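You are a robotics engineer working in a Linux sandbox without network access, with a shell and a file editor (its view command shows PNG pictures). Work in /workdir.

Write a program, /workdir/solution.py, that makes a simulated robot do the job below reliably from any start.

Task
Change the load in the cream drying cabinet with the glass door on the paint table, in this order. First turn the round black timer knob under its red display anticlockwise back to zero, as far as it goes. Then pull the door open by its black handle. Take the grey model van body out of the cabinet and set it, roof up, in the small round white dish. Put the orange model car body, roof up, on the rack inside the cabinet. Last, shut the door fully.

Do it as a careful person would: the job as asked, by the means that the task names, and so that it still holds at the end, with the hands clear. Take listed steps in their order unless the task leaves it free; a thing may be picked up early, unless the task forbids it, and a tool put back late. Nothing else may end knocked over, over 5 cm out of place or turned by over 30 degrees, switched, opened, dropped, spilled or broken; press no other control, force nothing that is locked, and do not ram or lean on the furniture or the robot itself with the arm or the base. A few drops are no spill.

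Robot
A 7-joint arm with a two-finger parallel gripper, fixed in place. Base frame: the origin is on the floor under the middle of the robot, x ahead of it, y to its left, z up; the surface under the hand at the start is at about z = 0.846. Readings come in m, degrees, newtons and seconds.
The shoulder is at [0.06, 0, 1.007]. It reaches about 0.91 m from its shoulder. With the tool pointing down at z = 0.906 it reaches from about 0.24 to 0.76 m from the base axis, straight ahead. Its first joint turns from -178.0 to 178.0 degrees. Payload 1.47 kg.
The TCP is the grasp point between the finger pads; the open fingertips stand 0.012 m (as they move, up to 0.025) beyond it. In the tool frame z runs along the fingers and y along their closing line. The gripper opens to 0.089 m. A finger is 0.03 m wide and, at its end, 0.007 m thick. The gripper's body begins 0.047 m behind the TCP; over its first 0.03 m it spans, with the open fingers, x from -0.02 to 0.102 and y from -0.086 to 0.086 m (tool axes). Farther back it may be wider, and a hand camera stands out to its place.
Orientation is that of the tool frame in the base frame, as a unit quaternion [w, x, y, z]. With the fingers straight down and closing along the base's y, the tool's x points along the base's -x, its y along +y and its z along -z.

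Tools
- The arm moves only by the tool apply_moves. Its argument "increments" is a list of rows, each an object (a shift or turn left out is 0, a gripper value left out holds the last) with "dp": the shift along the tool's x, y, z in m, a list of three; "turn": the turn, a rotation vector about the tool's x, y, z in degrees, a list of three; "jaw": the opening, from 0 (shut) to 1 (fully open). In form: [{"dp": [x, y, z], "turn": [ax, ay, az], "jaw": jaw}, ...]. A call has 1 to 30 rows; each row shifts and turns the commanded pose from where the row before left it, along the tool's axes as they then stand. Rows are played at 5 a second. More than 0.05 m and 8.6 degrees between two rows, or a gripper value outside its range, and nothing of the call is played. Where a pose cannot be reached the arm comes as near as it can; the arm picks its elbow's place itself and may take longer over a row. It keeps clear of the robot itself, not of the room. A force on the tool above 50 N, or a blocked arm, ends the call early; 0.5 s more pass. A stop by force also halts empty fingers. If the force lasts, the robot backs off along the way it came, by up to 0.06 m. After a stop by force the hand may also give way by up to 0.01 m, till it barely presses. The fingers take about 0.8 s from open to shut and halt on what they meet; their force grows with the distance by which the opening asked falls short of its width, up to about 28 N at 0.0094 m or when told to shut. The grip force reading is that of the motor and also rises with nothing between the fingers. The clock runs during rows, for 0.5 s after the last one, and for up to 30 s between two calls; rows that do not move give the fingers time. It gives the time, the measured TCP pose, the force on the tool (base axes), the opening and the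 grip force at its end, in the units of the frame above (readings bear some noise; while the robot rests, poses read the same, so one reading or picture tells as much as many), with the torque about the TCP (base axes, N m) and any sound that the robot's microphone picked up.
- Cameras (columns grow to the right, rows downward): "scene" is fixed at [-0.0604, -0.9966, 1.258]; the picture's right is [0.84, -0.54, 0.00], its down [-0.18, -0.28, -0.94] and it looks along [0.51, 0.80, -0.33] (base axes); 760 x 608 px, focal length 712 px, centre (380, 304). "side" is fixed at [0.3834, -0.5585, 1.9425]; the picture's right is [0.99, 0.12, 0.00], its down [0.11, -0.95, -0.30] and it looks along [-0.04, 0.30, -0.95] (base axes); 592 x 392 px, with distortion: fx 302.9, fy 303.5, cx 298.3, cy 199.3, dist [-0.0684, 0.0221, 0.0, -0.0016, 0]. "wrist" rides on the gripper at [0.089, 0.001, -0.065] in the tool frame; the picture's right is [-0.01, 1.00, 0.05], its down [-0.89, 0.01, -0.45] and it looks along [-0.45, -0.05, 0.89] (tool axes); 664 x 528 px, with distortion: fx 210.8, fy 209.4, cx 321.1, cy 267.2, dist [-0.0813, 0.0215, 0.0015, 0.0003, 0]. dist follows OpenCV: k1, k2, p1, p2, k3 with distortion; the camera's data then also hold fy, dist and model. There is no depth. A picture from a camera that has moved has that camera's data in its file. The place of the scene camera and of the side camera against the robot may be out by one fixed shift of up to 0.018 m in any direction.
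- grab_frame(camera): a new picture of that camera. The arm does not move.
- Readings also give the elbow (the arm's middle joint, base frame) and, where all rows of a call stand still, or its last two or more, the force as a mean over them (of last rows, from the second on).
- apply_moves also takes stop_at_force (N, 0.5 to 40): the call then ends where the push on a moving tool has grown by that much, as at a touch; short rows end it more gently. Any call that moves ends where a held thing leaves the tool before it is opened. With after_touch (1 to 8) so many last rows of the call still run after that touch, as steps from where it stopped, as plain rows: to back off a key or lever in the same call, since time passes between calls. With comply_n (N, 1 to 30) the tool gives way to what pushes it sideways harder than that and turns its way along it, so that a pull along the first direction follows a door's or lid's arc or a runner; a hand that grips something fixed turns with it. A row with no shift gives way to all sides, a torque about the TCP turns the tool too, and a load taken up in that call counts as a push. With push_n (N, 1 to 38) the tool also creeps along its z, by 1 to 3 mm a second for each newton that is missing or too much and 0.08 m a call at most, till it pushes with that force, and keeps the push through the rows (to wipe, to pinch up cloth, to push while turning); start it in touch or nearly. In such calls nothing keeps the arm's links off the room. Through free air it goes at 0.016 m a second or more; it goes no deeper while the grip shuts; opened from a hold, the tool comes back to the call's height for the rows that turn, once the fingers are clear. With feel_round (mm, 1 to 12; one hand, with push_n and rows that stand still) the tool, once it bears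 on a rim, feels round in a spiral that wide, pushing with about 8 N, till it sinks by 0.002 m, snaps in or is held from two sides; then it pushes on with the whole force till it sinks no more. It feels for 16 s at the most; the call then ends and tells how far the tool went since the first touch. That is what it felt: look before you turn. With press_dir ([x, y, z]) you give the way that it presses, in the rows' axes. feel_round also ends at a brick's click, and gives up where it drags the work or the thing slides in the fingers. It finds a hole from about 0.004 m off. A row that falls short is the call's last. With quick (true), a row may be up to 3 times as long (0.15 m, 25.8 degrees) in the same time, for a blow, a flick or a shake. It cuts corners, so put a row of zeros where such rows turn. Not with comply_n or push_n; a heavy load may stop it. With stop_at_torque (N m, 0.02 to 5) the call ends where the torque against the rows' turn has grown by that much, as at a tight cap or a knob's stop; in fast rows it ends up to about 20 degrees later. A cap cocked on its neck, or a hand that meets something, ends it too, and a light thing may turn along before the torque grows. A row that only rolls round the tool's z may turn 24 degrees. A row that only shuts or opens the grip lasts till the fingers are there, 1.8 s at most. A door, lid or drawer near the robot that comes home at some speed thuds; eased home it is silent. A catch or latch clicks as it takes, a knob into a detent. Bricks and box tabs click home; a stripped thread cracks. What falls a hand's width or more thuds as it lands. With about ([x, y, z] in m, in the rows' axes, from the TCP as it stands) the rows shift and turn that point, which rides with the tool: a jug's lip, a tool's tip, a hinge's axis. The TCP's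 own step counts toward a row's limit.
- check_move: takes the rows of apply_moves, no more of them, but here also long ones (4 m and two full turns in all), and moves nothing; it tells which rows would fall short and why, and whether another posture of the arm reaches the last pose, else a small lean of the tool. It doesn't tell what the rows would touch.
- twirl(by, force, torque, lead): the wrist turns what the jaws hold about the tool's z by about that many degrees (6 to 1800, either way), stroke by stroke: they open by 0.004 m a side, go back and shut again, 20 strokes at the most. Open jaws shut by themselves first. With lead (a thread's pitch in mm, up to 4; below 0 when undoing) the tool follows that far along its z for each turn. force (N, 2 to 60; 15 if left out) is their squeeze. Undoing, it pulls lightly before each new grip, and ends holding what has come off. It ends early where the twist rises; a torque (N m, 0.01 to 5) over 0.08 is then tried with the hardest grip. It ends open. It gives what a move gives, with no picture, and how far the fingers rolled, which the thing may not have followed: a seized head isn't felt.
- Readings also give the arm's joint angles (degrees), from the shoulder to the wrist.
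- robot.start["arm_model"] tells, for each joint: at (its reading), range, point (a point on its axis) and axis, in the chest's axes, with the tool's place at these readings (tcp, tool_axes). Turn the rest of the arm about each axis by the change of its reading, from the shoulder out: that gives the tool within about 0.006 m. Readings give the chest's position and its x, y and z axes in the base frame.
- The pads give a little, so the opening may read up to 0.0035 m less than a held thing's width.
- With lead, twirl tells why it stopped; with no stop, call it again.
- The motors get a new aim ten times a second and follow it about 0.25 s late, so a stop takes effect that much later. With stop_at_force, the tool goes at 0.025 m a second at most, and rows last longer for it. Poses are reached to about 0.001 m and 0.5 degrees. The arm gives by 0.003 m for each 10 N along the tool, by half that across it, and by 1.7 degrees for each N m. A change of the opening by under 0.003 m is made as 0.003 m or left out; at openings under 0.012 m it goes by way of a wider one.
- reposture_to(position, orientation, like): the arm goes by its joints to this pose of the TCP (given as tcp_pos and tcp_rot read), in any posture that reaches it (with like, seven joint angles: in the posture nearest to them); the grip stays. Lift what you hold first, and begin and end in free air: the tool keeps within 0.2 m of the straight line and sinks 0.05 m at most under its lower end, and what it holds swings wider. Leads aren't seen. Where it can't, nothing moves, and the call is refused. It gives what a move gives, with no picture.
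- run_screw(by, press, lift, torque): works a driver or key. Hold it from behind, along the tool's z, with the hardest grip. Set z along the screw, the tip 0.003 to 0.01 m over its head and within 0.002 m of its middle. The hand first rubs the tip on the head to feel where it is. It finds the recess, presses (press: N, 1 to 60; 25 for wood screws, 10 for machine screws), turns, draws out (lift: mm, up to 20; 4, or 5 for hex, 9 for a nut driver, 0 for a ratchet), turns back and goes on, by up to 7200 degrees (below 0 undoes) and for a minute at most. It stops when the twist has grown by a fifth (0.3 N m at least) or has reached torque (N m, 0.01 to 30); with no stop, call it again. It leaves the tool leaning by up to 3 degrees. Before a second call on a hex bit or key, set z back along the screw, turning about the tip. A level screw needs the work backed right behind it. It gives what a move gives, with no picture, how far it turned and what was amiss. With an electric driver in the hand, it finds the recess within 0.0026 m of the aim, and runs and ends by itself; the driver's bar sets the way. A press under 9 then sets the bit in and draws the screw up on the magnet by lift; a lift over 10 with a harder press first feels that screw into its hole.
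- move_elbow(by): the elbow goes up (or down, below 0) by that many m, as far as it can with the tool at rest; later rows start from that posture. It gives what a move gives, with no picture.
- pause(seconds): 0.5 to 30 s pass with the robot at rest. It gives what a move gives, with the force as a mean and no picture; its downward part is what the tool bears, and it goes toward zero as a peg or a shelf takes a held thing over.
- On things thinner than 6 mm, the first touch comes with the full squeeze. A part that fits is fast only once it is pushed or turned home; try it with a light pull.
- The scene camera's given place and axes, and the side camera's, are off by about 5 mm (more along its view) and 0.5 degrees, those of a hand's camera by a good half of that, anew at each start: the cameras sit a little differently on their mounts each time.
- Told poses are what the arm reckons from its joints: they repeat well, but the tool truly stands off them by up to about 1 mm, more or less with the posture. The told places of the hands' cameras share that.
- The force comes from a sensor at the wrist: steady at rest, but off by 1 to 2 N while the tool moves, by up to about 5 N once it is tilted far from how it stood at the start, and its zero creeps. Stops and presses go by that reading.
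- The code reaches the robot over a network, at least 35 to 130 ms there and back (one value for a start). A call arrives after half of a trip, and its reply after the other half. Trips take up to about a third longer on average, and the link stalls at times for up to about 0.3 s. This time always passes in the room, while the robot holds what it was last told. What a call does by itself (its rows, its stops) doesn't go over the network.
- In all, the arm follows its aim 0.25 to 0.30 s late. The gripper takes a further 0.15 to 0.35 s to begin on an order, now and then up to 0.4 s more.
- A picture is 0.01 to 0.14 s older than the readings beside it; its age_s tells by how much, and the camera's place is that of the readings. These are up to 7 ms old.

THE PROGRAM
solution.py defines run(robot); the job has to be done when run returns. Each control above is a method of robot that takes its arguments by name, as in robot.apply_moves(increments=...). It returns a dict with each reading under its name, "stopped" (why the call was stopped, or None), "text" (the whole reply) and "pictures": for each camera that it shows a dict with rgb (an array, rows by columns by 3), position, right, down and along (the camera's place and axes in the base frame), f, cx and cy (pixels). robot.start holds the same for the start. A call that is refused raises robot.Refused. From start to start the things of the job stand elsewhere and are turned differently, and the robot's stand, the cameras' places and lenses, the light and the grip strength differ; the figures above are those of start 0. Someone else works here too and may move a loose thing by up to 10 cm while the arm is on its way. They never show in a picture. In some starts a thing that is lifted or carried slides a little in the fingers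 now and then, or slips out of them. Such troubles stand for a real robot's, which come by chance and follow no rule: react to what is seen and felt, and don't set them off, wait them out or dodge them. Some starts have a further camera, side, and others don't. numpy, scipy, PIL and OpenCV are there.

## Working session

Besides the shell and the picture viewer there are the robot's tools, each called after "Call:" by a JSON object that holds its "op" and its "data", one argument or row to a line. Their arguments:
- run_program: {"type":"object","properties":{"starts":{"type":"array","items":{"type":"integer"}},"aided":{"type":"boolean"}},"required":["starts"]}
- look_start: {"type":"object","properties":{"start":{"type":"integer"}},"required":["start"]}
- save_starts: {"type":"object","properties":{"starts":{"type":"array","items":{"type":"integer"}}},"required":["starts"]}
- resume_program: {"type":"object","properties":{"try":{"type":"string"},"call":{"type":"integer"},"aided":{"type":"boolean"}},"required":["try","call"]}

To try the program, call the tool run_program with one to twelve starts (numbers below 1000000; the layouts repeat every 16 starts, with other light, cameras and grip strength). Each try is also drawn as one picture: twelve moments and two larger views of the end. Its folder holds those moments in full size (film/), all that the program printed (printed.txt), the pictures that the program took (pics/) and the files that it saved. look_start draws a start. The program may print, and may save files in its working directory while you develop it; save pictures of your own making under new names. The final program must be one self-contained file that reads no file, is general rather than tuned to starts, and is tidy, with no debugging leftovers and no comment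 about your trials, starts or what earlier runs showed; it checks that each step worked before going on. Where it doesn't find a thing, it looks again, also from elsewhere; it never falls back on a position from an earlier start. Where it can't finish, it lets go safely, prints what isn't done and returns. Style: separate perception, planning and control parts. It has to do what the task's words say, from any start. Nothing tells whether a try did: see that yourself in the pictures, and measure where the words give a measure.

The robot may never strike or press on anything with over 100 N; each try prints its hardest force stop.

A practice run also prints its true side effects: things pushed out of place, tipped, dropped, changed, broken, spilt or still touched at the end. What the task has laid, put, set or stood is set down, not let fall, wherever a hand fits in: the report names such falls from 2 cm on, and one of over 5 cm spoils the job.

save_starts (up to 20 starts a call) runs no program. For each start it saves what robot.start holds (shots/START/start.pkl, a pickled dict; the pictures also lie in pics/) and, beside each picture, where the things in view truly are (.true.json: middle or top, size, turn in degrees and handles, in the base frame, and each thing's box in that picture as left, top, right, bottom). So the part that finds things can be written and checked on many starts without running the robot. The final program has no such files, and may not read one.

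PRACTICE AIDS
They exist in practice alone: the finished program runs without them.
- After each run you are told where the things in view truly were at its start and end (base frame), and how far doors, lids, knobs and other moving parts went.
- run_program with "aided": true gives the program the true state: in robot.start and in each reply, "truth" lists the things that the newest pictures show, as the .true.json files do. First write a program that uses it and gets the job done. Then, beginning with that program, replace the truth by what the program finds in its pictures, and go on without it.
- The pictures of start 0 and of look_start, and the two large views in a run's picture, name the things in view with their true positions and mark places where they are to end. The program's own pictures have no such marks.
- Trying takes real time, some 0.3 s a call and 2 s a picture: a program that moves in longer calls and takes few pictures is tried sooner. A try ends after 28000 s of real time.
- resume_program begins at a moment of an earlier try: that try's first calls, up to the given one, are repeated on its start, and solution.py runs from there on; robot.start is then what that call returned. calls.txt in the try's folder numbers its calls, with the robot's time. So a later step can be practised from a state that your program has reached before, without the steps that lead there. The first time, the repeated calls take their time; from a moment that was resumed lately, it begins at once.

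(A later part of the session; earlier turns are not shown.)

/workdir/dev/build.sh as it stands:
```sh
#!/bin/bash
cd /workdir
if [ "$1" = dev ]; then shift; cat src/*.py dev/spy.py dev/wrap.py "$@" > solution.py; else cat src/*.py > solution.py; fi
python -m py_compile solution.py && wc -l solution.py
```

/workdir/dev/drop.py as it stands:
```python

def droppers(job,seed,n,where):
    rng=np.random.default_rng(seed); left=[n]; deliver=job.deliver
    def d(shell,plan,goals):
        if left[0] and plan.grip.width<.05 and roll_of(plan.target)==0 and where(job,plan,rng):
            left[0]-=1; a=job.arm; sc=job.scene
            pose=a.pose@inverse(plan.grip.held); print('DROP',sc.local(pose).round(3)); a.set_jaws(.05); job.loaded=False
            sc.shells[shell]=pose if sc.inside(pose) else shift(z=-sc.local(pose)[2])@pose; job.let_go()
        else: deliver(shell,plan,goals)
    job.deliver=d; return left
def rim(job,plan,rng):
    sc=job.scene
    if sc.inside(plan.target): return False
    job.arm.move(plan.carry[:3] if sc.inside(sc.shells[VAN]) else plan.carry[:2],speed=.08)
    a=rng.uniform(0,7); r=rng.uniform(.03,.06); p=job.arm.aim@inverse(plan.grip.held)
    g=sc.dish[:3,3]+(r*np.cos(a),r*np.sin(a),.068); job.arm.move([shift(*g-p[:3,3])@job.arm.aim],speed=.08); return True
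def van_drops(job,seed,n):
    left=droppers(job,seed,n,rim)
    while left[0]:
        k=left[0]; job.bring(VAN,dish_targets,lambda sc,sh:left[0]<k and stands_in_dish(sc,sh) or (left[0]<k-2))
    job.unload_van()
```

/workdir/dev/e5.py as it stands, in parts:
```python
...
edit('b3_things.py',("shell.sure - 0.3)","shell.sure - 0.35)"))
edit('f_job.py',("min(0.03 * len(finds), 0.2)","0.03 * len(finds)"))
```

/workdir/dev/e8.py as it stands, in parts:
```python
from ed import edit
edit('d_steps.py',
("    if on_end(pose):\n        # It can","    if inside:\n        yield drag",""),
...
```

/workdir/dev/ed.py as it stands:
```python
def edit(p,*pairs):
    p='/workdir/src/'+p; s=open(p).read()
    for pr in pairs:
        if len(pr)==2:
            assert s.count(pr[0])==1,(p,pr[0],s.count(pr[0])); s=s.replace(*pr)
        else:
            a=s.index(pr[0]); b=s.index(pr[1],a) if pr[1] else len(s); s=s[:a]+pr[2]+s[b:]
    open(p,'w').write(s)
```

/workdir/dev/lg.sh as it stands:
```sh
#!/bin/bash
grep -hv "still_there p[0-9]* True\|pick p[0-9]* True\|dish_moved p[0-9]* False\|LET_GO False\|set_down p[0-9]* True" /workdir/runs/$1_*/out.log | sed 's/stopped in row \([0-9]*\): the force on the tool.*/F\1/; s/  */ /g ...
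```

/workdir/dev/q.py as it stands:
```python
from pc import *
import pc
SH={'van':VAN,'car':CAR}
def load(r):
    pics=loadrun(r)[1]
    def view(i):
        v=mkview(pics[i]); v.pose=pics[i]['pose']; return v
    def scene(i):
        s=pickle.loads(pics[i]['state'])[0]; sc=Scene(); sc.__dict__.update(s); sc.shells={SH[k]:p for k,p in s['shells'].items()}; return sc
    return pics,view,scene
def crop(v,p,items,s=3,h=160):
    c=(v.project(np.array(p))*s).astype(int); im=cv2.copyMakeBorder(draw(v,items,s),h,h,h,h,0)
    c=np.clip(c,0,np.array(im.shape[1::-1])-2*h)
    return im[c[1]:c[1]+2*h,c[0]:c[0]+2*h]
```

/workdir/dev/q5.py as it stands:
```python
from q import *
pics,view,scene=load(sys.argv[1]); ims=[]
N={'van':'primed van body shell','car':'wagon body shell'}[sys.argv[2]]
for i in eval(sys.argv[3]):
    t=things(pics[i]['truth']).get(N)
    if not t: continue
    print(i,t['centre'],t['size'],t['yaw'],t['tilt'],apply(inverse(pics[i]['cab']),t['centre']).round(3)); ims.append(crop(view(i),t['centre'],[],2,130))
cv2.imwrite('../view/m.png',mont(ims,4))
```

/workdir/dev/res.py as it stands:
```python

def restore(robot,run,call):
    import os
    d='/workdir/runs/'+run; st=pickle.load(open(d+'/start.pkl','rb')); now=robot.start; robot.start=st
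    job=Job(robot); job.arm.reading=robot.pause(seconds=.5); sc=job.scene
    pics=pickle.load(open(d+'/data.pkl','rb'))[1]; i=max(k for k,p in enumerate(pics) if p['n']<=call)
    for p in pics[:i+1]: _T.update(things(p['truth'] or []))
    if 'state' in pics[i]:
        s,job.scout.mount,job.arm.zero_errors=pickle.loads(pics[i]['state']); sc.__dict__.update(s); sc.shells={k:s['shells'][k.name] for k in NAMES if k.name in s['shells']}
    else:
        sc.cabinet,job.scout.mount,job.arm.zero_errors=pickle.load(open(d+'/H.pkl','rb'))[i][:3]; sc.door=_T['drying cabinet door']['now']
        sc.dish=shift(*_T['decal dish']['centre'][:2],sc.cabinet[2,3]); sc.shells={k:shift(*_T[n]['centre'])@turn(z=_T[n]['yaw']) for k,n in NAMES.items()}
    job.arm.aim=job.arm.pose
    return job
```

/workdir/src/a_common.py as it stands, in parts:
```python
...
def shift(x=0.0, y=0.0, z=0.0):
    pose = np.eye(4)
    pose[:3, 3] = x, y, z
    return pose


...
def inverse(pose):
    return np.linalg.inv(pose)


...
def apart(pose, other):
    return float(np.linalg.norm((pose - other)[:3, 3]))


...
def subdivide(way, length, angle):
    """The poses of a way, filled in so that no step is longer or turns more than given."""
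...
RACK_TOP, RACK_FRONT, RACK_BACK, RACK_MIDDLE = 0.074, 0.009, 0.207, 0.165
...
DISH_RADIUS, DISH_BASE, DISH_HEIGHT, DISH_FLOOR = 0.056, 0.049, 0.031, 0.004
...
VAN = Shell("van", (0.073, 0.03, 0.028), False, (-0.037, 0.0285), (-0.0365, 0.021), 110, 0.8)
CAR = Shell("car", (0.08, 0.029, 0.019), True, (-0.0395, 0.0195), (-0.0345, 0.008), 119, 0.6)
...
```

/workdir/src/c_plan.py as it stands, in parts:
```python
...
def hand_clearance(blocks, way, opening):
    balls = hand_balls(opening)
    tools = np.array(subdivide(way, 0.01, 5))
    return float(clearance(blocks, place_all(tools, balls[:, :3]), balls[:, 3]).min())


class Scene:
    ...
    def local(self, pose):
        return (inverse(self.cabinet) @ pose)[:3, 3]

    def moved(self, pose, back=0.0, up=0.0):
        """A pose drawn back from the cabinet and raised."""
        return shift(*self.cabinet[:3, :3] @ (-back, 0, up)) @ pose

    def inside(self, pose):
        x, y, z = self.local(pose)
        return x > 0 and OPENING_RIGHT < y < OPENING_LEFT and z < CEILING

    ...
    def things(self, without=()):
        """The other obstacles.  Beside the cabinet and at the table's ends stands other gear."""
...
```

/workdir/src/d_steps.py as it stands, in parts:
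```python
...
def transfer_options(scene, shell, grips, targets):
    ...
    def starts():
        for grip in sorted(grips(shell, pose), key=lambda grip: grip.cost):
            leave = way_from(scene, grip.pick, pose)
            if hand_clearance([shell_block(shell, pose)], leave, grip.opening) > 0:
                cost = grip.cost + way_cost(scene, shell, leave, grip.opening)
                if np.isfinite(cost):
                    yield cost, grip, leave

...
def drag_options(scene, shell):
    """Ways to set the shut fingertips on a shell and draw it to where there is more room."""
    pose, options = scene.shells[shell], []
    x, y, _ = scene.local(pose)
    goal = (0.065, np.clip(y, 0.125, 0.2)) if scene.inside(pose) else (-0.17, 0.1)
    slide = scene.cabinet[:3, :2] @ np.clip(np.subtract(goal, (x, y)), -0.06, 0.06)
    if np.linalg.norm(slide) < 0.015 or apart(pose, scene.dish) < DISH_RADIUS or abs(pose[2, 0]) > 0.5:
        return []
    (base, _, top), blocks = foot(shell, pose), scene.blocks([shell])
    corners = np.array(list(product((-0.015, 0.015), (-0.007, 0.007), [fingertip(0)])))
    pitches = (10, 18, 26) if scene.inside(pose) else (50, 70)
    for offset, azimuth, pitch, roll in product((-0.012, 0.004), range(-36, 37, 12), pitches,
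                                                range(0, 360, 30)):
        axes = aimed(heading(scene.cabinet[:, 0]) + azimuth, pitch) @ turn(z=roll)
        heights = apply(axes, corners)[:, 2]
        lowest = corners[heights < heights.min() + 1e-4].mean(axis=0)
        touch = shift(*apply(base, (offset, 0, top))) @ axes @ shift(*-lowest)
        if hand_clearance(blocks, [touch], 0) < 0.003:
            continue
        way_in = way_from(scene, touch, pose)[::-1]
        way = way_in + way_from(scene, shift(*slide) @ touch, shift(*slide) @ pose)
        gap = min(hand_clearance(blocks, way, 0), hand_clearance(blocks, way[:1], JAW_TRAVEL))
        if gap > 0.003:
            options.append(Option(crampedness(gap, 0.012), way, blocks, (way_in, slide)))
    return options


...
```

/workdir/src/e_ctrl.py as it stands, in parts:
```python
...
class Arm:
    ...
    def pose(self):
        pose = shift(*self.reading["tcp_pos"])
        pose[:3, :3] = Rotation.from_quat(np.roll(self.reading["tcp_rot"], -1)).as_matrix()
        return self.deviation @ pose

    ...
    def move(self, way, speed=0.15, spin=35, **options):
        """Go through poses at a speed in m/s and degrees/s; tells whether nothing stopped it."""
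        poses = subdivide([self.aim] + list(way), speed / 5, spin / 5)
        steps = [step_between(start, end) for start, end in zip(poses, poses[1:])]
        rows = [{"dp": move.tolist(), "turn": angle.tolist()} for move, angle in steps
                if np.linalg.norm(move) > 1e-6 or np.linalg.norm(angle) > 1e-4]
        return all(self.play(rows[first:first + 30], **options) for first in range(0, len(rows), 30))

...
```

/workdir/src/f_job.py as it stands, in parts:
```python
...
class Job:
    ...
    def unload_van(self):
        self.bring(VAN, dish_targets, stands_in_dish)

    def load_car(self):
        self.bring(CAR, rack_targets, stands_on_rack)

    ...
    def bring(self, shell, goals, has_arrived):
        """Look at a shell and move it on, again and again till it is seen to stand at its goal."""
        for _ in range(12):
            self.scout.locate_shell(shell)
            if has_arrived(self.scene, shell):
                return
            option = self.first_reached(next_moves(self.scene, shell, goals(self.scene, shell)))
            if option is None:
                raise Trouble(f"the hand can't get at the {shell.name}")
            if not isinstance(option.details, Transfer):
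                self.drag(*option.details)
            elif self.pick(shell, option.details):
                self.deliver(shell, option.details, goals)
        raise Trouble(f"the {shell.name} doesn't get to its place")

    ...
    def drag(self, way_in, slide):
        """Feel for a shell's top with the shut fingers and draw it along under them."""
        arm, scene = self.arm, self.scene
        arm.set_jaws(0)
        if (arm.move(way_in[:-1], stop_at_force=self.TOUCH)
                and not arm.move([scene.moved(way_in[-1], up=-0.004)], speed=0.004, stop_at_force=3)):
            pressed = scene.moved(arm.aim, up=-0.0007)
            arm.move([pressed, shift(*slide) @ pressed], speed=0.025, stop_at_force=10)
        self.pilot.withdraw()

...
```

```bash
cd /workdir && dev/lg.sh 021
```

```text
 r0.8 2;locate_shell p1 van [0.039 0.135 0.088] yaw 0 roll 0 up 1.00 ERR [-0.5 -0.4 0.7] 0 tilt 0
PICK #13 van pitch 41 w 0.03 cost 0.18 to [-0.18 -0.239 0.018]
DROP [-0.23 -0.269 0.067]
 r0.58 2; r0.56 2; rNone 2; rNone 2; r0.47 2; r0.68 2;locate_shell p15 van [-0.254 -0.314 0.015] yaw -14 roll 90 up 0.00 ERR [-0.6 -0.9 0.7] 1 tilt 90
PICK #76 van pitch 90 w 0.073 cost 0.00 to [-0.15 -0.05 0.02]
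 #88 F14; r0.64 2; r0.62 2; r0.52 2; r0.61 2; r0.75 2;locate_shell p28 van [-0.15 -0.042 0.014] yaw 1 roll 0 up 1.00 ERR [-0.7 -0.1 0.7] -1 tilt 0
PICK #134 van pitch 65 w 0.03 cost 0.00 to [-0.18 -0.239 0.018]
DROP [-0.154 -0.186 0.068]
 r0.69 2; r0.77 2;locate_shell p34 van [-0.194 -0.111 0.014] yaw 26 roll 180 up -1.00 ERR [ 0.1 -0.9 0.7] -0 tilt 180
PICK #162 van pitch 75 w 0.073 cost 0.25 to [-0.15 0.13 0.015]
 #174 F16; r0.65 2;locate_shell p39 van [-0.149 0.132 0.015] yaw 0 roll -110 up -0.34 ERR [-0. 0.3 0.2] -1 tilt 109
PICK #184 van pitch 75 w 0.073 cost 0.00 to [-0.15 0.13 0.02]
 #196 F17; r0.57 2; r0.58 2; rNone 2; r0.62 2; rNone 2; rNone 2; rNone 2;locate_shell p56 van [-0.152 0.123 0.014] yaw -2 roll 0 up 1.00 ERR [-1.4 0.4 0.7] -0 tilt 0
PICK #259 van pitch 90 w 0.03 cost 0.00 to [-0.18 -0.239 0.018]
DROP [-0.207 -0.207 0.068]
 r0.7 2; r0.67 2; rNone 2; rNone 2;locate_shell p66 van [-0.184 -0.235 0.018] yaw 28 roll 0 up 1.00 ERR [-0. -1.3 0.7] -1 tilt 0
 r0.64 2;locate_shell p68 van [-0.184 -0.234 0.018] yaw 28 roll 0 up 1.00 ERR [-0.2 -0.2 0.7] -0 tilt 0
PICK #312 van pitch 52 w 0.03 cost 0.00 to [-0.181 -0.239 0.018]
still_there p70 False [-0.2 -0.2 0.7] -0 tilt 0
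pick p70 False
 r0.75 2;locate_shell p72 van [-0.185 -0.234 0.018] yaw 28 roll 0 up 1.00 ERR [-0.6 -0.9 0.7] -0 tilt 0
PICK #325 van pitch 52 w 0.03 cost 0.00 to [-0.18 -0.239 0.018]
DROP [-0.141 -0.255 0.069]
 r0.89 2;locate_shell p74 van [-0.187 -0.236 0.018] yaw -26 roll 0 up 1.00 ERR [-0.2 0.2 0.7] 0 tilt 0
 r0.75 2;locate_shell p76 van [-0.186 -0.236 0.018] yaw -26 roll 0 up 1.00 ERR [0.3 0.2 0.7] 0 tilt 0
PICK #346 van pitch 65 w 0.03 cost 0.00 to [-0.18 -0.239 0.018]
DROP [-0.201 -0.261 0.069]
 r0.62 2; r0.71 2; rNone 2; r0.46 2;locate_shell p84 van [-0.165 -0.225 0.019] yaw -48 roll -110 up -0.34 ERR [0.1 0.9 0.2] -0 tilt 109
 reach False 0 0s;PICK #395 van pitch 47 w 0.028000000000000004 cost 1.38 to [-0.15 -0.05 0.015]
still_there p86 False [0.1 0.9 0.2] -0 tilt 109
pick p86 False
 r0.52 2; r0.68 2;locate_shell p90 van [-0.164 -0.225 0.019] yaw -48 roll -110 up -0.34 ERR [0.5 1.5 0.2] -0 tilt 109
 reach False 0 0s;PICK #419 van pitch 44 w 0.028000000000000004 cost 1.38 to [-0.15 -0.05 0.015]
pick p90 False
 r0.61 2;locate_shell p92 van [-0.161 -0.233 0.019] yaw -51 roll -110 up -0.34 ERR [ 0.1 -0. 0.2] -0 tilt 108
 reach False 0 0s;PICK #434 van pitch 44 w 0.028000000000000004 cost 0.90 to [-0.15 -0.05 0.015]
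still_there p93 False [ 0.1 -0. 0.2] -0 tilt 108
pick p93 False
 r0.61 2;locate_shell p95 van [-0.161 -0.232 0.019] yaw -50 roll -110 up -0.34 ERR [-0.1 1. 0.2] 0 tilt 108
 reach False 0 0s;PICK #450 van pitch 47 w 0.028000000000000004 cost 0.90 to [-0.15 -0.05 0.015]
pick p95 False
 r0.6 2;locate_shell p97 van [-0.167 -0.237 0.019] yaw -55 roll -110 up -0.34 ERR [0.6 0.1 0.2] -1 tilt 109
 reach False 0 0s;PICK #470 van pitch 65 w 0.028000000000000004 cost 0.90 to [-0.15 -0.05 0.015]
still_there p99 False [0.6 0.1 0.2] -1 tilt 109
pick p99 False
 r0.65 2;locate_shell p101 van [-0.167 -0.236 0.019] yaw -55 roll -110 up -0.34 ERR [0.4 0.6 0.2] -1 tilt 109
 reach False 0 0s;PICK #489 van pitch 65 w 0.028000000000000004 cost 0.90 to [-0.15 0.13 0.015]
pick p101 False
 r0.67 2; r0.5 2; r0.46 2; r0.48 2; r0.55 2;locate_shell p111 van [-0.176 -0.241 0.018] yaw -63 roll -93 up -0.05 ERR [1. 1. 0.2] -1 tilt 90
 reach False 0 0s;PICK #538 van pitch 43 w 0.028000000000000004 cost 1.38 to [-0.15 -0.05 0.015]
still_there p113 False [1. 1. 0.2] -1 tilt 90
pick p113 False
 r0.77 2;locate_shell p115 van [-0.175 -0.241 0.019] yaw -62 roll -90 up 0.00 ERR [1.6 1.3 0.7] 0 tilt 90
 reach False 0 0s;PICK #555 van pitch 47 w 0.028000000000000004 cost 2.04 to [-0.15 -0.05 0.015]
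pick p115 False
 r0.61 2; r0.62 2; r0.47 2; r0.5 2; r0.5 2; r0.7 2;locate_shell p127 van [-0.171 -0.247 0.019] yaw -47 roll -110 up -0.34 ERR [ 0.1 -0.3 0.2] -1 tilt 109
 reach False 0 0s;PICK #613 van pitch 65 w 0.028000000000000004 cost 0.90 to [-0.15 0.13 0.015]
still_there p129 False [ 0.1 -0.3 0.2] -1 tilt 109
pick p129 False
 r0.59 2;locate_shell p131 van [-0.171 -0.247 0.019] yaw -48 roll -110 up -0.34 ERR [ 0.6 -0.3 0.2] -1 tilt 109
 reach False 0 0s;PICK #630 van pitch 44 w 0.028000000000000004 cost 0.90 to [-0.15 0.13 0.015]
pick p131 False
 r0.66 2; r0.67 2; rNone 2; rNone 2; r0.46 2;locate_shell p141 van [-0.18 -0.253 0.019] yaw -51 roll -90 up 0.00 ERR [0.4 0.8 0.7] 1 tilt 90
 reach False 0 0s;PICK #683 van pitch 44 w 0.028000000000000004 cost 2.18 to [-0.15 -0.05 0.015]
still_there p143 False [0.4 0.8 0.7] 1 tilt 90
pick p143 False
```

```bash
cd /workdir && for n in 419 450 489 555 630; do awk -v n=$n '{k=substr($1,2)+0; if(k>n&&k<=n+6)print}' runs/021_start324/calls.log | sed 's/ q \[[^]]*\]//; s/ T \[[^]]*\]//' | cut -c1-110 | tail -4; echo; done; cd dev; cat > q9.py <<'E'
from q import *
pics,view,scene=load('021_start324')
print([(i,things(pics[i]['truth']).get('decal dish',{}).get('centre',[0])[:2]) for i in (76,79,88,92,97,103,117,133)])
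E
python q9.py; python q5.py 021_start324 van "(79,80,85,86,93,99,102,113)" >/dev/null
```

```text
  #422 apply 1239.9 [0.4273, -0.349, 0.8993] F [2.9, -0.5, 1.2] w 0.0347 28.3  {'mean force': [2.76, -0.49, 0.
  #423 apply 1241.7 [0.4277, -0.3493, 0.8991] F [2.4, -0.4, -0.2] w 0.0637 0.1  {'mean force': [2.38, -0.25, -
  #424 apply 1243.3 [0.4278, -0.3496, 0.949] F [2.4, -0.4, 0.0] w 0.0637 0.0   
  #425 apply 1245.0 [0.4273, -0.3495, 0.9489] F [2.2, -0.3, -0.2] w 0.0476 0.0  {'mean force': [2.1, -0.42, -0

  #453 apply 1333.4 [0.4498, -0.376, 0.9018] F [3.1, -0.5, 4.5] w 0.0453 27.8  {'mean force': [3.07, -0.52, 4.
  #454 apply 1336.0 [0.4497, -0.3765, 0.9038] F [1.8, -0.3, -0.2] w 0.0637 0.0  {'mean force': [2.05, -0.49, 0
  #455 apply 1337.6 [0.4488, -0.3754, 0.9492] F [1.6, -0.3, -0.2] w 0.0637 0.1   
  #456 apply 1339.3 [0.4486, -0.3755, 0.949] F [1.2, -0.4, -0.4] w 0.0476 0.1  {'mean force': [1.55, -0.49, -0

  #492 apply 1433.4 [0.445, -0.3825, 0.902] F [0.5, -0.6, 4.6] w 0.0453 27.7  {'mean force': [0.61, -0.43, 4.2
  #493 apply 1436.2 [0.4453, -0.3829, 0.9029] F [0.7, -0.2, 0.0] w 0.0639 0.0  {'mean force': [0.98, -0.25, 0.
  #494 apply 1437.8 [0.4435, -0.3822, 0.9498] F [0.8, 0.1, 0.2] w 0.0639 0.0   
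  #495 apply 1439.6 [0.4435, -0.3822, 0.9498] F [0.8, 0.0, 0.2] w 0.0481 0.0  {'mean force': [0.75, 0.07, 0.06

  #558 apply 1607.9 [0.4232, -0.3695, 0.9013] F [1.6, 1.3, 4.7] w 0.0384 28.0  {'mean force': [1.54, 0.96, 4.3
  #559 apply 1610.1 [0.4232, -0.3695, 0.9008] F [2.4, -0.6, -0.4] w 0.066 0.0  {'mean force': [2.29, -0.52, -0
  #560 apply 1611.7 [0.4224, -0.3691, 0.9488] F [2.1, -0.9, -0.1] w 0.066 0.1   
  #561 apply 1613.4 [0.4224, -0.3691, 0.9487] F [2.1, -0.7, -0.3] w 0.0481 0.1  {'mean force': [2.22, -0.7, -0

  #633 apply 1829.6 [0.4373, -0.3867, 0.9011] F [3.9, -0.4, 4.7] w 0.0455 27.6  {'mean force': [3.71, -0.69, 4
  #634 apply 1831.9 [0.4373, -0.3866, 0.9012] F [2.1, -0.3, -0.3] w 0.0637 0.1  {'mean force': [2.35, -0.17, 0
  #635 apply 1833.5 [0.4364, -0.3864, 0.9479] F [2.2, -0.1, -0.4] w 0.0637 0.1   
  #636 apply 1835.1 [0.4364, -0.3866, 0.9479] F [2.3, -0.3, -0.3] w 0.0476 0.0  {'mean force': [2.25, -0.17, -

[(76, [0.432, -0.387]), (79, [0.432, -0.387]), (88, [0.432, -0.387]), (92, [0.427, -0.394]), (97, [0.42, -0.395]), (103, [0.413, -0.394]), (117, [0.416, -0.408]), (133, [0.409, -0.409])]
```

View /workdir/view/m.png

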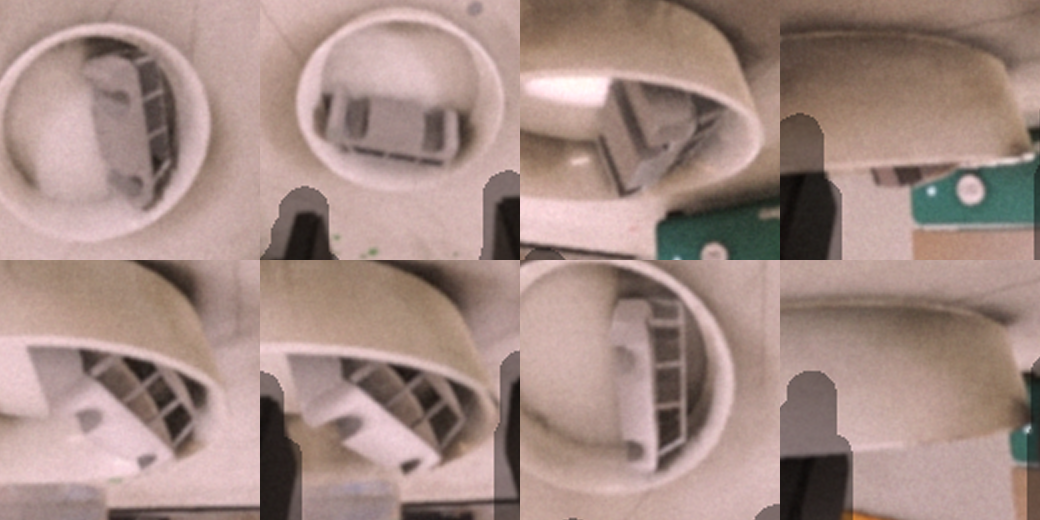

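```bash
cd /workdir/dev && cat > e9.py <<'E'
from ed import edit
edit('d_steps.py',
("""                if np.isfinite(cost):
                    yield cost, grip, leave""","""                if np.isfinite(cost) and all(
                        hand_clearance(scene.things([shell]), [grip.pick], opening) > 0.002
                        for opening in np.arange(grip.width, grip.opening, 0.012)):
                    yield cost, grip, leave"""),
("    goal = (0.065, np.clip","    (base, _, top), blocks","""    if scene.inside(pose):
        goal, pitches = (0.065, np.clip(y, 0.125, 0.2)), (10, 18, 26)
    elif apart(pose, scene.dish) < DISH_RADIUS:
        goal, pitches = scene.local(scene.dish)[:2], (70, 90)
    else:
        goal, pitches = (-0.17, 0.1), (50, 70)
    slide = scene.cabinet[:3, :2] @ np.clip(np.subtract(goal, (x, y)), -0.06, 0.06)
    if np.linalg.norm(slide) < 0.008 or abs(pose[2, 0]) > 0.5:
        return []
"""),
("    pitches = (10, 18, 26) if scene.inside(pose) else (50, 70)\n",""))
edit('f_job.py',("for _ in range(12):\n            self.scout.locate_shell","for _ in range(16):\n            self.scout.locate_shell"))
E
python e9.py; python - <<'E'
import pickle
p=pickle.load(open('/workdir/runs/021_start324/data.pkl','rb'))[1]; print([(i,p[i]['n']) for i in (78,79,80,84,85,86,87,88)])
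E
grep -c . ../runs/021_start324/calls.txt; sed -n '55,60p' ../runs/021_start324/calls.txt;  grep -n grab ../runs/021_start324/calls.txt | sed -n '14,17p;100,104p'
```

```text
[(78, 360), (79, 363), (80, 366), (84, 389), (85, 398), (86, 401), (87, 406), (88, 412)]
746
55 94.1 s pause
56 94.2 s grab_frame
57 95.3 s pause
58 100.2 s apply_moves
59 101.2 s pause
60 101.3 s grab_frame
53:53 88.0 s grab_frame
56:56 94.2 s grab_frame
60:60 101.3 s grab_frame
63:63 107.4 s grab_frame
445:445 1139.0 s grab_frame
454:454 1164.0 s grab_frame
457:457 1168.1 s grab_frame
462:462 1176.0 s grab_frame
468:468 1186.9 s grab_frame
```

```bash
cd /workdir && cat > dev/r3.py <<'E'
def _run(robot):
    job=restore(robot,'021_start324',398); job.unload_van()
E
dev/build.sh dev dev/res.py dev/drop.py dev/r3.py
```

```text
2091 solution.py
```

Call:
{"op": "resume_program", "data": {
  "try": "021_start324",
  "call": 445,
  "aided": true
}}

```text
start 324: the program ran to its end; ended at 1624 s after 165 calls; force stops 0; side effects: none; picture: runs/022_start324/film.png
truly, at the start (base frame, m): drying cabinet timer middle [0.628, -0.17, 0.974], turned to 60.0 degrees (shut 0.0, open 100.0); drying cabinet door middle [0.646, -0.004, 0.979], turned to 0.0 degrees (shut 0.0, open 110.0); primed van body shell middle [0.692, -0.041, 0.942], turned -7.0 degrees; decal dish middle [0.432, -0.387, 0.87], turned -111.0 degrees; wagon body shell middle [0.361, -0.07, 0.864], turned -172.0 degrees; drying cabinet start button middle [0.633, -0.187, 0.904], slid to -0.0 (shut 0.0, open 0.002); ultrasonic start button middle [0.606, -0.459, 0.899], slid to -0.0 (shut 0.0, open 0.002)
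truly, at the end (base frame, m): drying cabinet timer middle [0.628, -0.17, 0.974], turned to 0.3 degrees (shut 0.0, open 100.0); drying cabinet door middle [0.527, 0.138, 0.979], turned to 92.3 degrees (shut 0.0, open 110.0); primed van body shell middle [0.431, -0.388, 0.872], turned -6.0 degrees; decal dish middle [0.432, -0.387, 0.87], turned -111.0 degrees; wagon body shell middle [0.361, -0.07, 0.864], turned -172.0 degrees; ultrasonic start button middle [0.606, -0.459, 0.899], slid to -0.0 (shut 0.0, open 0.002); measuring jug middle [0.419, -0.617, 0.927], turned -116.0 degrees; ultrasonic bath middle [0.7, -0.415, 0.927], turned -97.0 degrees; drying cabinet start button middle [0.632, -0.187, 0.904], slid to -0.0 (shut 0.0, open 0.002); ultrasonic bath cord middle [0.849, -0.498, 0.938]; drying cabinet middle [0.761, -0.059, 0.972], turned -97.0 degrees
truly, parts that move: drying cabinet timer turns from 0 (shut) to 100 (open) degrees: 60 at the start, 0.3 to 60 on the way, 0.3 at the end; drying cabinet door turns from 0 (shut) to 110 (open) degrees: 0 at the start, 0 to 92.3 on the way, 92.3 at the end; drying cabinet start button slides from 0 (shut) to 2 (open) mm: -0 at the start, -0 to -0 on the way, -0 at the end; ultrasonic start button slides from 0 (shut) to 2 (open) mm: -0 at the start, -0 to -0 on the way, -0 at the end; tank relief valve slides from 0 (shut) to 8 (open) mm: -0 at the start, -0 to -0 on the way, -0 at the end; airbrush trigger slides from 0 (shut) to 4 (open) mm: -0 at the start, -0 to -0 on the way, -0 at the end; compressor switch turns from -12 (shut) to 12 (open) degrees: -12 at the start, -12 to -12 on the way, -12 at the end
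cpu 212 pics 35 MB 758
```

```bash
cd /workdir && dev/lg.sh 022
```

```text
 r0.5 2; r0.66 2;locate_shell p3 van [-0.164 -0.225 0.019] yaw -48 roll -110 up -0.34 ERR [0.5 1.5 0.2] -0 tilt 109
 reach False 0 0s; reach False 0 0s; reach False 0 0s;DRAG [-0.017 -0.011 0. ]
 r0.7 2;locate_shell p5 van [-0.164 -0.225 0.019] yaw -48 roll -110 up -0.34 ERR [0.6 1. 0.2] -1 tilt 109
 reach False 0 0s; reach False 0 0s; reach False 0 0s;DRAG [-0.017 -0.011 0. ]
 #34 F20; r0.79 2;locate_shell p7 van [-0.174 -0.232 0.019] yaw -46 roll -90 up 0.00 ERR [-0.4 1. 0.7] 0 tilt 90
 reach False 0 0s;PICK #44 van pitch 52 w 0.028000000000000004 cost 0.00 to [-0.15 -0.05 0.015]
still_there p9 False [-0.4 1. 0.7] 0 tilt 90
pick p9 False
 r0.73 2;locate_shell p11 van [-0.174 -0.232 0.019] yaw -46 roll -90 up 0.00 ERR [-0.4 1. 0.7] 0 tilt 90
 reach False 0 0s;PICK #57 van pitch 65 w 0.028000000000000004 cost 0.00 to [-0.15 0.13 0.015]
 #64 F15; r0.64 2;locate_shell p14 van [-0.149 0.13 0.015] yaw -1 roll -90 up 0.00 ERR [0.1 0.3 0.7] -0 tilt 90
PICK #79 van pitch 90 w 0.073 cost 0.00 to [-0.15 0.13 0.02]
 #91 F15; r0.56 2; r0.55 2; rNone 2; r0.65 2; rNone 2; rNone 2;locate_shell p29 van [-0.15 0.122 0.014] yaw -1 roll 0 up 1.00 ERR [ 0.2 -0.7 0.7] 1 tilt 0
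PICK #145 van pitch 90 w 0.03 cost 0.00 to [-0.181 -0.239 0.018]
 #156 F15; r0.79 2;locate_shell p34 van [-0.182 -0.239 0.018] yaw 0 roll 0 up 1.00 ERR [-1.3 0. 0.7] -1 tilt 0
```

```bash
cd /workdir/dev && cat > e10.py <<'E'
from ed import edit
edit('f_job.py',("scene.moved(way_in[-1], up=-0.004)","scene.moved(way_in[-1], up=-0.007)"))
E
python e10.py; cat >> drop.py <<'E'
def doorway(us):
    us=list(us)
    def where(job,plan,rng):
        sc=job.scene; way=subdivide([job.arm.aim]+plan.carry+plan.entry,.004,2); L=[sc.local(p@inverse(plan.grip.held)) for p in way]
        ks=[k for k in range(len(L)-1) if (L[k][0]-us[0])*(L[k+1][0]-us[0])<=0 and L[k][2]>RACK_TOP]
        if not ks: return False
        us.pop(0); job.arm.move(way[1:ks[-1]:3]+[way[ks[-1]]],speed=.08); return True
    return where
def door_drops(job,shell,us):
    left=droppers(job,0,len(us),doorway(us))
    while left[0]:
        k=left[0]; job.bring(shell,dish_targets if job.scene.inside(job.scene.shells.get(shell,job.scene.cabinet@shift(.1,.1,.1))) else rack_targets,lambda sc,sh:left[0]<k)
E
cat > r4.py <<'E'
def _run(robot):
    job=restore(robot,'017_start329',CALL); door_drops(job,CAR,[-.005,-.03,-.018,-.06]); job.load_car()
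E
python - <<'E'
import pickle
for r in ('017_start329','018_start322'):
    p=pickle.load(open(f'/workdir/runs/{r}/data.pkl','rb'))[1]; print([(i,q['n']) for i,q in enumerate(p) if q['tag']=='locate_shell'][:6])
E
```

```text
[(13, 71), (14, 74), (18, 94), (19, 101), (20, 107), (21, 110)]
[(13, 55), (14, 58), (18, 83), (19, 90), (20, 95), (21, 101)]
```

```bash
cd /workdir && sed -i 's/CALL/110/' dev/r4.py && dev/build.sh dev dev/res.py dev/drop.py dev/r4.py
```

```text
2103 solution.py
```

Call:
{"op": "resume_program", "data": {
  "try": "017_start329",
  "call": 110,
  "aided": true
}}

```text
start 329: the program ran to its end; ended at 856 s after 317 calls; force stops 0; side effects: none; picture: runs/023_start329/film.png
truly, at the start (base frame, m): drying cabinet timer middle [0.66, -0.133, 0.967], turned to 60.0 degrees (shut 0.0, open 100.0); drying cabinet door middle [0.659, 0.034, 0.972], turned to 0.0 degrees (shut 0.0, open 110.0); primed van body shell middle [0.709, 0.002, 0.935], turned 0.0 degrees; decal dish middle [0.532, -0.374, 0.863], turned 151.0 degrees; wagon body shell middle [0.394, -0.015, 0.857], turned 39.0 degrees; drying cabinet rack top [0.758, 0.033, 0.921], turned -90.0 degrees; bare race car body shell middle [0.418, 0.372, 0.855], turned 20.0 degrees; bare coupe body shell middle [0.398, 0.452, 0.856], turned 10.0 degrees; tank relief valve middle [0.701, 0.357, 0.919], slid to -0.0 (shut 0.0, open 0.008); airbrush trigger middle [0.458, 0.584, 0.948], slid to -0.0 (shut 0.0, open 0.004); compressor switch middle [0.723, 0.467, 1.019], turned to -12.0 degrees (shut -12.0, open 12.0)
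truly, at the end (base frame, m): drying cabinet timer middle [0.66, -0.133, 0.967], turned to 0.4 degrees (shut 0.0, open 100.0); drying cabinet door middle [0.524, 0.161, 0.972], turned to 92.1 degrees (shut 0.0, open 110.0); primed van body shell middle [0.533, -0.375, 0.865], turned -19.0 degrees; decal dish middle [0.532, -0.374, 0.863], turned 151.0 degrees; wagon body shell middle [0.758, 0.022, 0.931], turned -180.0 degrees; drying cabinet rack top [0.758, 0.033, 0.921], turned -90.0 degrees; drying cabinet middle [0.779, -0.007, 0.965], turned -90.0 degrees; drying cabinet start button middle [0.666, -0.15, 0.897], slid to -0.0 (shut 0.0, open 0.002); drying cabinet cord middle [0.926, -0.134, 0.967]; drying cabinet plug middle [0.945, -0.137, 1.148], turned -90.0 degrees; paint jar middle [0.917, -0.008, 1.294], turned -89.0 degrees; tank relief valve middle [0.701, 0.357, 0.919], slid to -0.0 (shut 0.0, open 0.008); paint jar middle [0.92, -0.061, 1.294], turned -86.0 degrees; paint jar middle [0.924, 0.043, 1.294], turned -69.0 degrees; paint jar middle [0.913, 0.095, 1.294], turned -119.0 degrees; paint jar cap middle [0.917, -0.008, 1.318], turned -89.0 degrees
truly, parts that move: drying cabinet timer turns from 0 (shut) to 100 (open) degrees: 60 at the start, 0.2 to 60 on the way, 0.4 at the end; drying cabinet door turns from 0 (shut) to 110 (open) degrees: 0 at the start, 0 to 92.1 on the way, 92.1 at the end; tank relief valve slides from 0 (shut) to 8 (open) mm: -0 at the start, -0 to -0 on the way, -0 at the end; airbrush trigger slides from 0 (shut) to 4 (open) mm: -0 at the start, -0 to -0 on the way, -0 at the end; compressor switch turns from -12 (shut) to 12 (open) degrees: -12 at the start, -12 to -12 on the way, -12 at the end; drying cabinet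 start button slides from 0 (shut) to 2 (open) mm: -0 at the start, -0 to -0 on the way, -0 at the end; ultrasonic start button slides from 0 (shut) to 2 (open) mm: -0 at the start, -0 to -0 on the way, -0 at the end
cpu 95 pics 64 MB 253
```

```bash
cd /workdir && dev/lg.sh 023
```

```text
 r0.96 2;locate_shell p1 car [-0.274 0.119 0.009] yaw 38 roll 0 up 1.00 ERR [0.5 1. 0.3] -0 tilt 0
 reach False 0 0s;PICK #13 car pitch 52 w 0.029 cost 0.48 to [0.027 0.155 0.084]
DROP [-0.007 0.154 0.091]
 r0.93 2;locate_shell p5 car [-0.092 0.15 0.009] yaw 176 roll 180 up -1.00 ERR [-0.2 0.6 0.3] -0 tilt 180
 r0.92 2;locate_shell p7 car [-0.092 0.148 0.009] yaw -4 roll 180 up -1.00 ERR [-0.1 -0.5 0.3] 180 tilt 180
PICK #42 car pitch 40 w 0.08 cost 0.00 to [-0.15 0.13 0.013]
 #54 F12; #55 F5; r0.74 2;locate_shell p12 car [-0.15 0.127 0.013] yaw 179 roll -119 up -0.48 ERR [-0.1 -0.6 -0. ] -1 tilt 119
PICK #68 car pitch 40 w 0.08 cost 0.25 to [-0.15 0.05 0.016]
 #80 F16; r1.05 2;locate_shell p17 car [-0.149 0.052 0.009] yaw 178 roll 0 up 1.00 ERR [-0.3 -0.1 0.3] -0 tilt 0
 reach False 0 0s;PICK #98 car pitch 52 w 0.029 cost 0.48 to [0.027 0.155 0.084]
DROP [-0.031 0.154 0.091]
 r0.98 2;locate_shell p21 car [-0.109 0.16 0.009] yaw -133 roll 0 up 1.00 ERR [-0.7 0. 0.3] 0 tilt 0
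 r0.95 2;locate_shell p23 car [-0.109 0.16 0.009] yaw -133 roll 0 up 1.00 ERR [-0.2 0. 0.3] 0 tilt 0
 reach False 0 0s;PICK #127 car pitch 47 w 0.029 cost 0.48 to [0.033 0.155 0.084]
DROP [-0.018 0.155 0.09 ]
 r0.97 2;locate_shell p27 car [-0.051 0.212 0.009] yaw 100 roll 180 up -1.00 ERR [1.2 0.2 0.3] -180 tilt 180
 r1.09 2;locate_shell p29 car [-0.052 0.212 0.009] yaw 99 roll 180 up -1.00 ERR [1.1 0.2 0.3] 179 tilt 180
 reach False 0 0s;PICK #156 car pitch 52 w 0.029000000000000005 cost 1.70 to [-0.15 0.05 0.009]
 #168 F14; r1.02 2;locate_shell p34 car [-0.15 0.05 0.009] yaw 0 roll 180 up -1.00 ERR [ 0.7 -0.1 0.3] -180 tilt 180
PICK #180 car pitch 60 w 0.08 cost 0.00 to [-0.15 0.13 0.013]
 #192 F15; r0.78 2;locate_shell p39 car [-0.149 0.13 0.013] yaw -180 roll 119 up -0.48 ERR [-0.1 0.4 -0. ] 0 tilt 119
 reach False 0 0s;PICK #204 car pitch 90 w 0.019000000000000003 cost 0.00 to [-0.15 0.13 0.014]
 #215 F15; r0.64 2;locate_shell p44 car [-0.15 0.131 0.014] yaw -179 roll 90 up 0.00 ERR [-0.1 0.9 0.3] 1 tilt 90
PICK #225 car pitch 75 w 0.08 cost 0.25 to [-0.15 0.13 0.016]
 #237 F15; r0.93 2;locate_shell p49 car [-0.149 0.129 0.009] yaw -178 roll 0 up 1.00 ERR [-0.1 -0.1 0.3] -1 tilt 0
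 reach False 0 0s;PICK #249 car pitch 47 w 0.029 cost 0.34 to [0.027 0.155 0.084]
DROP [-0.062 0.156 0.09 ]
 r1.01 2;locate_shell p53 car [-0.141 0.19 0.009] yaw 173 roll 0 up 1.00 ERR [-0.8 0.4 0.3] 0 tilt 0
 r1.03 2;locate_shell p55 car [-0.141 0.189 0.009] yaw 172 roll 0 up 1.00 ERR [-0.8 -0.1 0.3] -1 tilt 0
 reach False 0 0s;PICK #273 car pitch 47 w 0.029 cost 0.34 to [0.027 0.155 0.084]
 #282 F11; r0.73 2;locate_shell p59 car [0.027 0.155 0.084] yaw -179 roll 0 up 1.00 ERR [ 0.3 -0. 0.3] -0 tilt 0
PICK #298 car pitch 22 w 0.029 cost 0.00 to [0.09 0.155 0.084]
 #308 F10; r0.89 2;locate_shell p63 car [0.09 0.155 0.084] yaw 179 roll 0 up 1.00 ERR [0.8 0.1 0.3] -1 tilt 0
```

```bash
cd /workdir && cat > dev/r5.py <<'E'
def _run(robot):
    job=restore(robot,'018_start322',58); door_drops(job,VAN,[0.002,-.025,-.012,-.045,-.035]); job.unload_van()
E
dev/build.sh dev dev/res.py dev/drop.py dev/r5.py
```

```text
2103 solution.py
```

Call:
{"op": "resume_program", "data": {
  "try": "018_start322",
  "call": 58,
  "aided": true
}}

```text
start 322: the program ran to its end; ended at 1176 s after 410 calls; force stops 0; side effects: none; picture: runs/024_start322/film.png
truly, at the start (base frame, m): drying cabinet timer middle [0.394, -0.51, 0.979], turned to 60.0 degrees (shut 0.0, open 100.0); drying cabinet door middle [0.485, -0.357, 0.984], turned to 19.3 degrees (shut 0.0, open 110.0); primed van body shell middle [0.524, -0.448, 0.947], turned -45.0 degrees; decal dish middle [0.063, -0.511, 0.874], turned -43.0 degrees; wagon body shell middle [0.337, -0.337, 0.868], turned 109.0 degrees; drying cabinet start button middle [0.387, -0.526, 0.909], slid to -0.0 (shut 0.0, open 0.002)
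truly, at the end (base frame, m): drying cabinet timer middle [0.394, -0.51, 0.979], turned to 0.1 degrees (shut 0.0, open 100.0); drying cabinet door middle [0.506, -0.206, 0.984], turned to 92.3 degrees (shut 0.0, open 110.0); primed van body shell middle [0.062, -0.51, 0.877], turned 135.0 degrees; decal dish middle [0.063, -0.511, 0.874], turned -43.0 degrees; wagon body shell middle [0.333, -0.339, 0.868], turned 105.0 degrees; drying cabinet rack top [0.581, -0.462, 0.933], turned -135.0 degrees; measuring jug middle [-0.054, -0.71, 0.931], turned -155.0 degrees; ultrasonic start button middle [0.198, -0.724, 0.904], slid to -0.0 (shut 0.0, open 0.002); drying cabinet start button middle [0.387, -0.526, 0.909], slid to -0.0 (shut 0.0, open 0.002); ultrasonic bath middle [0.299, -0.746, 0.931], turned -135.0 degrees
truly, parts that move: drying cabinet timer turns from 0 (shut) to 100 (open) degrees: 60 at the start, 0.1 to 60.1 on the way, 0.1 at the end; drying cabinet door turns from 0 (shut) to 110 (open) degrees: 19.3 at the start, 19.3 to 92.4 on the way, 92.3 at the end; drying cabinet start button slides from 0 (shut) to 2 (open) mm: -0 at the start, -0 to -0 on the way, -0 at the end; tank relief valve slides from 0 (shut) to 8 (open) mm: -0 at the start, -0 to -0 on the way, -0 at the end; ultrasonic start button slides from 0 (shut) to 2 (open) mm: -0 at the start, -0 to -0 on the way, -0 at the end; compressor switch turns from -12 (shut) to 12 (open) degrees: -12 at the start, -12 to -12 on the way, -12 at the end; compressor fan turns from 0 (shut) to 360 (open) degrees: 0 at the start, 0 to 0 on the way, 0 at the end
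cpu 370 pics 81 MB 604
```

```bash
cd /workdir && dev/lg.sh 024
```

```text
 r0.89 2;locate_shell p1 van [0.039 0.135 0.088] yaw 0 roll 0 up 1.00 ERR [-0.6 -0.4 0.2] 0 tilt 0
PICK #13 van pitch 41 w 0.03 cost 0.34 to [-0.245 -0.233 0.018]
DROP [0.003 0.135 0.095]
 r0.47 2; rNone 2; r0.45 2; r0.86 2;locate_shell p11 van [-0.045 0.073 0.015] yaw -130 roll 90 up 0.00 ERR [0.2 0.6 0.2] 0 tilt 90
 r0.75 2;locate_shell p13 van [-0.046 0.072 0.015] yaw -131 roll 90 up 0.00 ERR [-0.4 -0.2 0.2] -1 tilt 90
PICK #62 van pitch 40 w 0.073 cost 0.25 to [-0.15 -0.05 0.02]
 #74 F17; r0.85 2;locate_shell p18 van [-0.149 -0.056 0.014] yaw -178 roll 0 up 1.00 ERR [-0.1 -0.5 0.2] -0 tilt 0
 reach False 0 0s;PICK #90 van pitch 47 w 0.03 cost 0.48 to [0.033 0.155 0.088]
DROP [-0.027 0.154 0.095]
 r0.84 2;locate_shell p22 van [-0.03 0.292 0.034] yaw 76 roll -92 up -0.03 ERR [122.9 164.3 20.5] -81 tilt 109
 rNone 2; r0.45 2; r0.47 2; r0.77 2;locate_shell p30 van [-0.153 0.129 0.015] yaw 158 roll 110 up -0.34 ERR [-0.4 1.1 0.8] 1 tilt 109
PICK #150 van pitch 75 w 0.073 cost 0.00 to [-0.15 -0.05 0.02]
 #162 F13; #163 F5; r0.83 2;locate_shell p35 van [-0.15 -0.057 0.014] yaw -178 roll 0 up 1.00 ERR [-0.3 -0.8 0.2] -0 tilt 0
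 reach False 0 0s;PICK #181 van pitch 47 w 0.03 cost 0.48 to [0.033 0.155 0.088]
still_there p37 False [-19.8 47.4 0.2] 2 tilt 0
pick p37 False
 r0.81 2;locate_shell p39 van [-0.13 -0.105 0.014] yaw -179 roll 0 up 1.00 ERR [ 0.1 -0.6 0.2] 0 tilt 0
 reach False 0 0s;PICK #196 van pitch 44 w 0.03 cost 0.48 to [0.04 0.155 0.088]
DROP [-0.015 0.154 0.096]
 r0.84 2;locate_shell p43 van [-0.035 0.076 0.014] yaw 88 roll 0 up 1.00 ERR [-0.4 -1.3 0.2] 0 tilt 0
 r0.99 2;locate_shell p45 van [-0.035 0.076 0.014] yaw 88 roll 0 up 1.00 ERR [-0.8 -0.9 0.2] 0 tilt 0
 reach False 0 0s; reach False 0 0s; reach False 0 0s;PICK #224 van pitch 40 w 0.073 cost 0.00 to [-0.15 -0.05 0.014]
 #236 F16; r0.86 2;locate_shell p50 van [-0.15 -0.049 0.014] yaw -180 roll 0 up 1.00 ERR [-0.8 -0.5 0.2] 0 tilt 0
 reach False 0 0s;PICK #253 van pitch 47 w 0.03 cost 0.34 to [0.027 0.155 0.088]
DROP [-0.047 0.155 0.094]
 r0.74 2; r0.55 2;locate_shell p56 van [-0.166 0.251 0.014] yaw -147 roll 0 up 1.00 ERR [-1.1 -1. 0.2] -1 tilt 0
 r0.59 2; r0.65 2;locate_shell p60 van [-0.165 0.252 0.014] yaw -146 roll 0 up 1.00 ERR [-0.1 -0. 0.2] 0 tilt 0
 reach False 0 0s; reach False 0 0s; reach False 0 0s; reach False 0 0s;DRAG [-0.046 -0.039 0. ]
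 #302 F22; r0.74 2; r0.95 2;locate_shell p64 van [-0.172 0.191 0.014] yaw -146 roll 0 up 1.00 ERR [-0.2 -0.3 0.2] -1 tilt 0
 reach False 0 0s;PICK #329 van pitch 44 w 0.03 cost 0.48 to [0.04 0.155 0.088]
DROP [-0.039 0.154 0.097]
 r0.62 2; r0.75 2;locate_shell p70 van [-0.114 0.079 0.015] yaw 147 roll 90 up 0.00 ERR [-0.4 0.3 0.2] -0 tilt 90
 r0.7 2;locate_shell p72 van [-0.113 0.078 0.015] yaw 147 roll 90 up 0.00 ERR [-0.1 -0. 0.2] -1 tilt 90
PICK #370 van pitch 90 w 0.073 cost 0.50 to [-0.15 -0.05 0.02]
 #382 F16; r0.89 2;locate_shell p77 van [-0.15 -0.055 0.014] yaw -178 roll 0 up 1.00 ERR [-0.4 -0.9 0.2] -0 tilt 0
PICK #394 van pitch 90 w 0.03 cost 0.00 to [-0.244 -0.233 0.018]
 #401 F17; r0.97 2;locate_shell p80 van [-0.246 -0.233 0.018] yaw 179 roll 0 up 1.00 ERR [-1.1 0.3 0.2] -0 tilt 0
```

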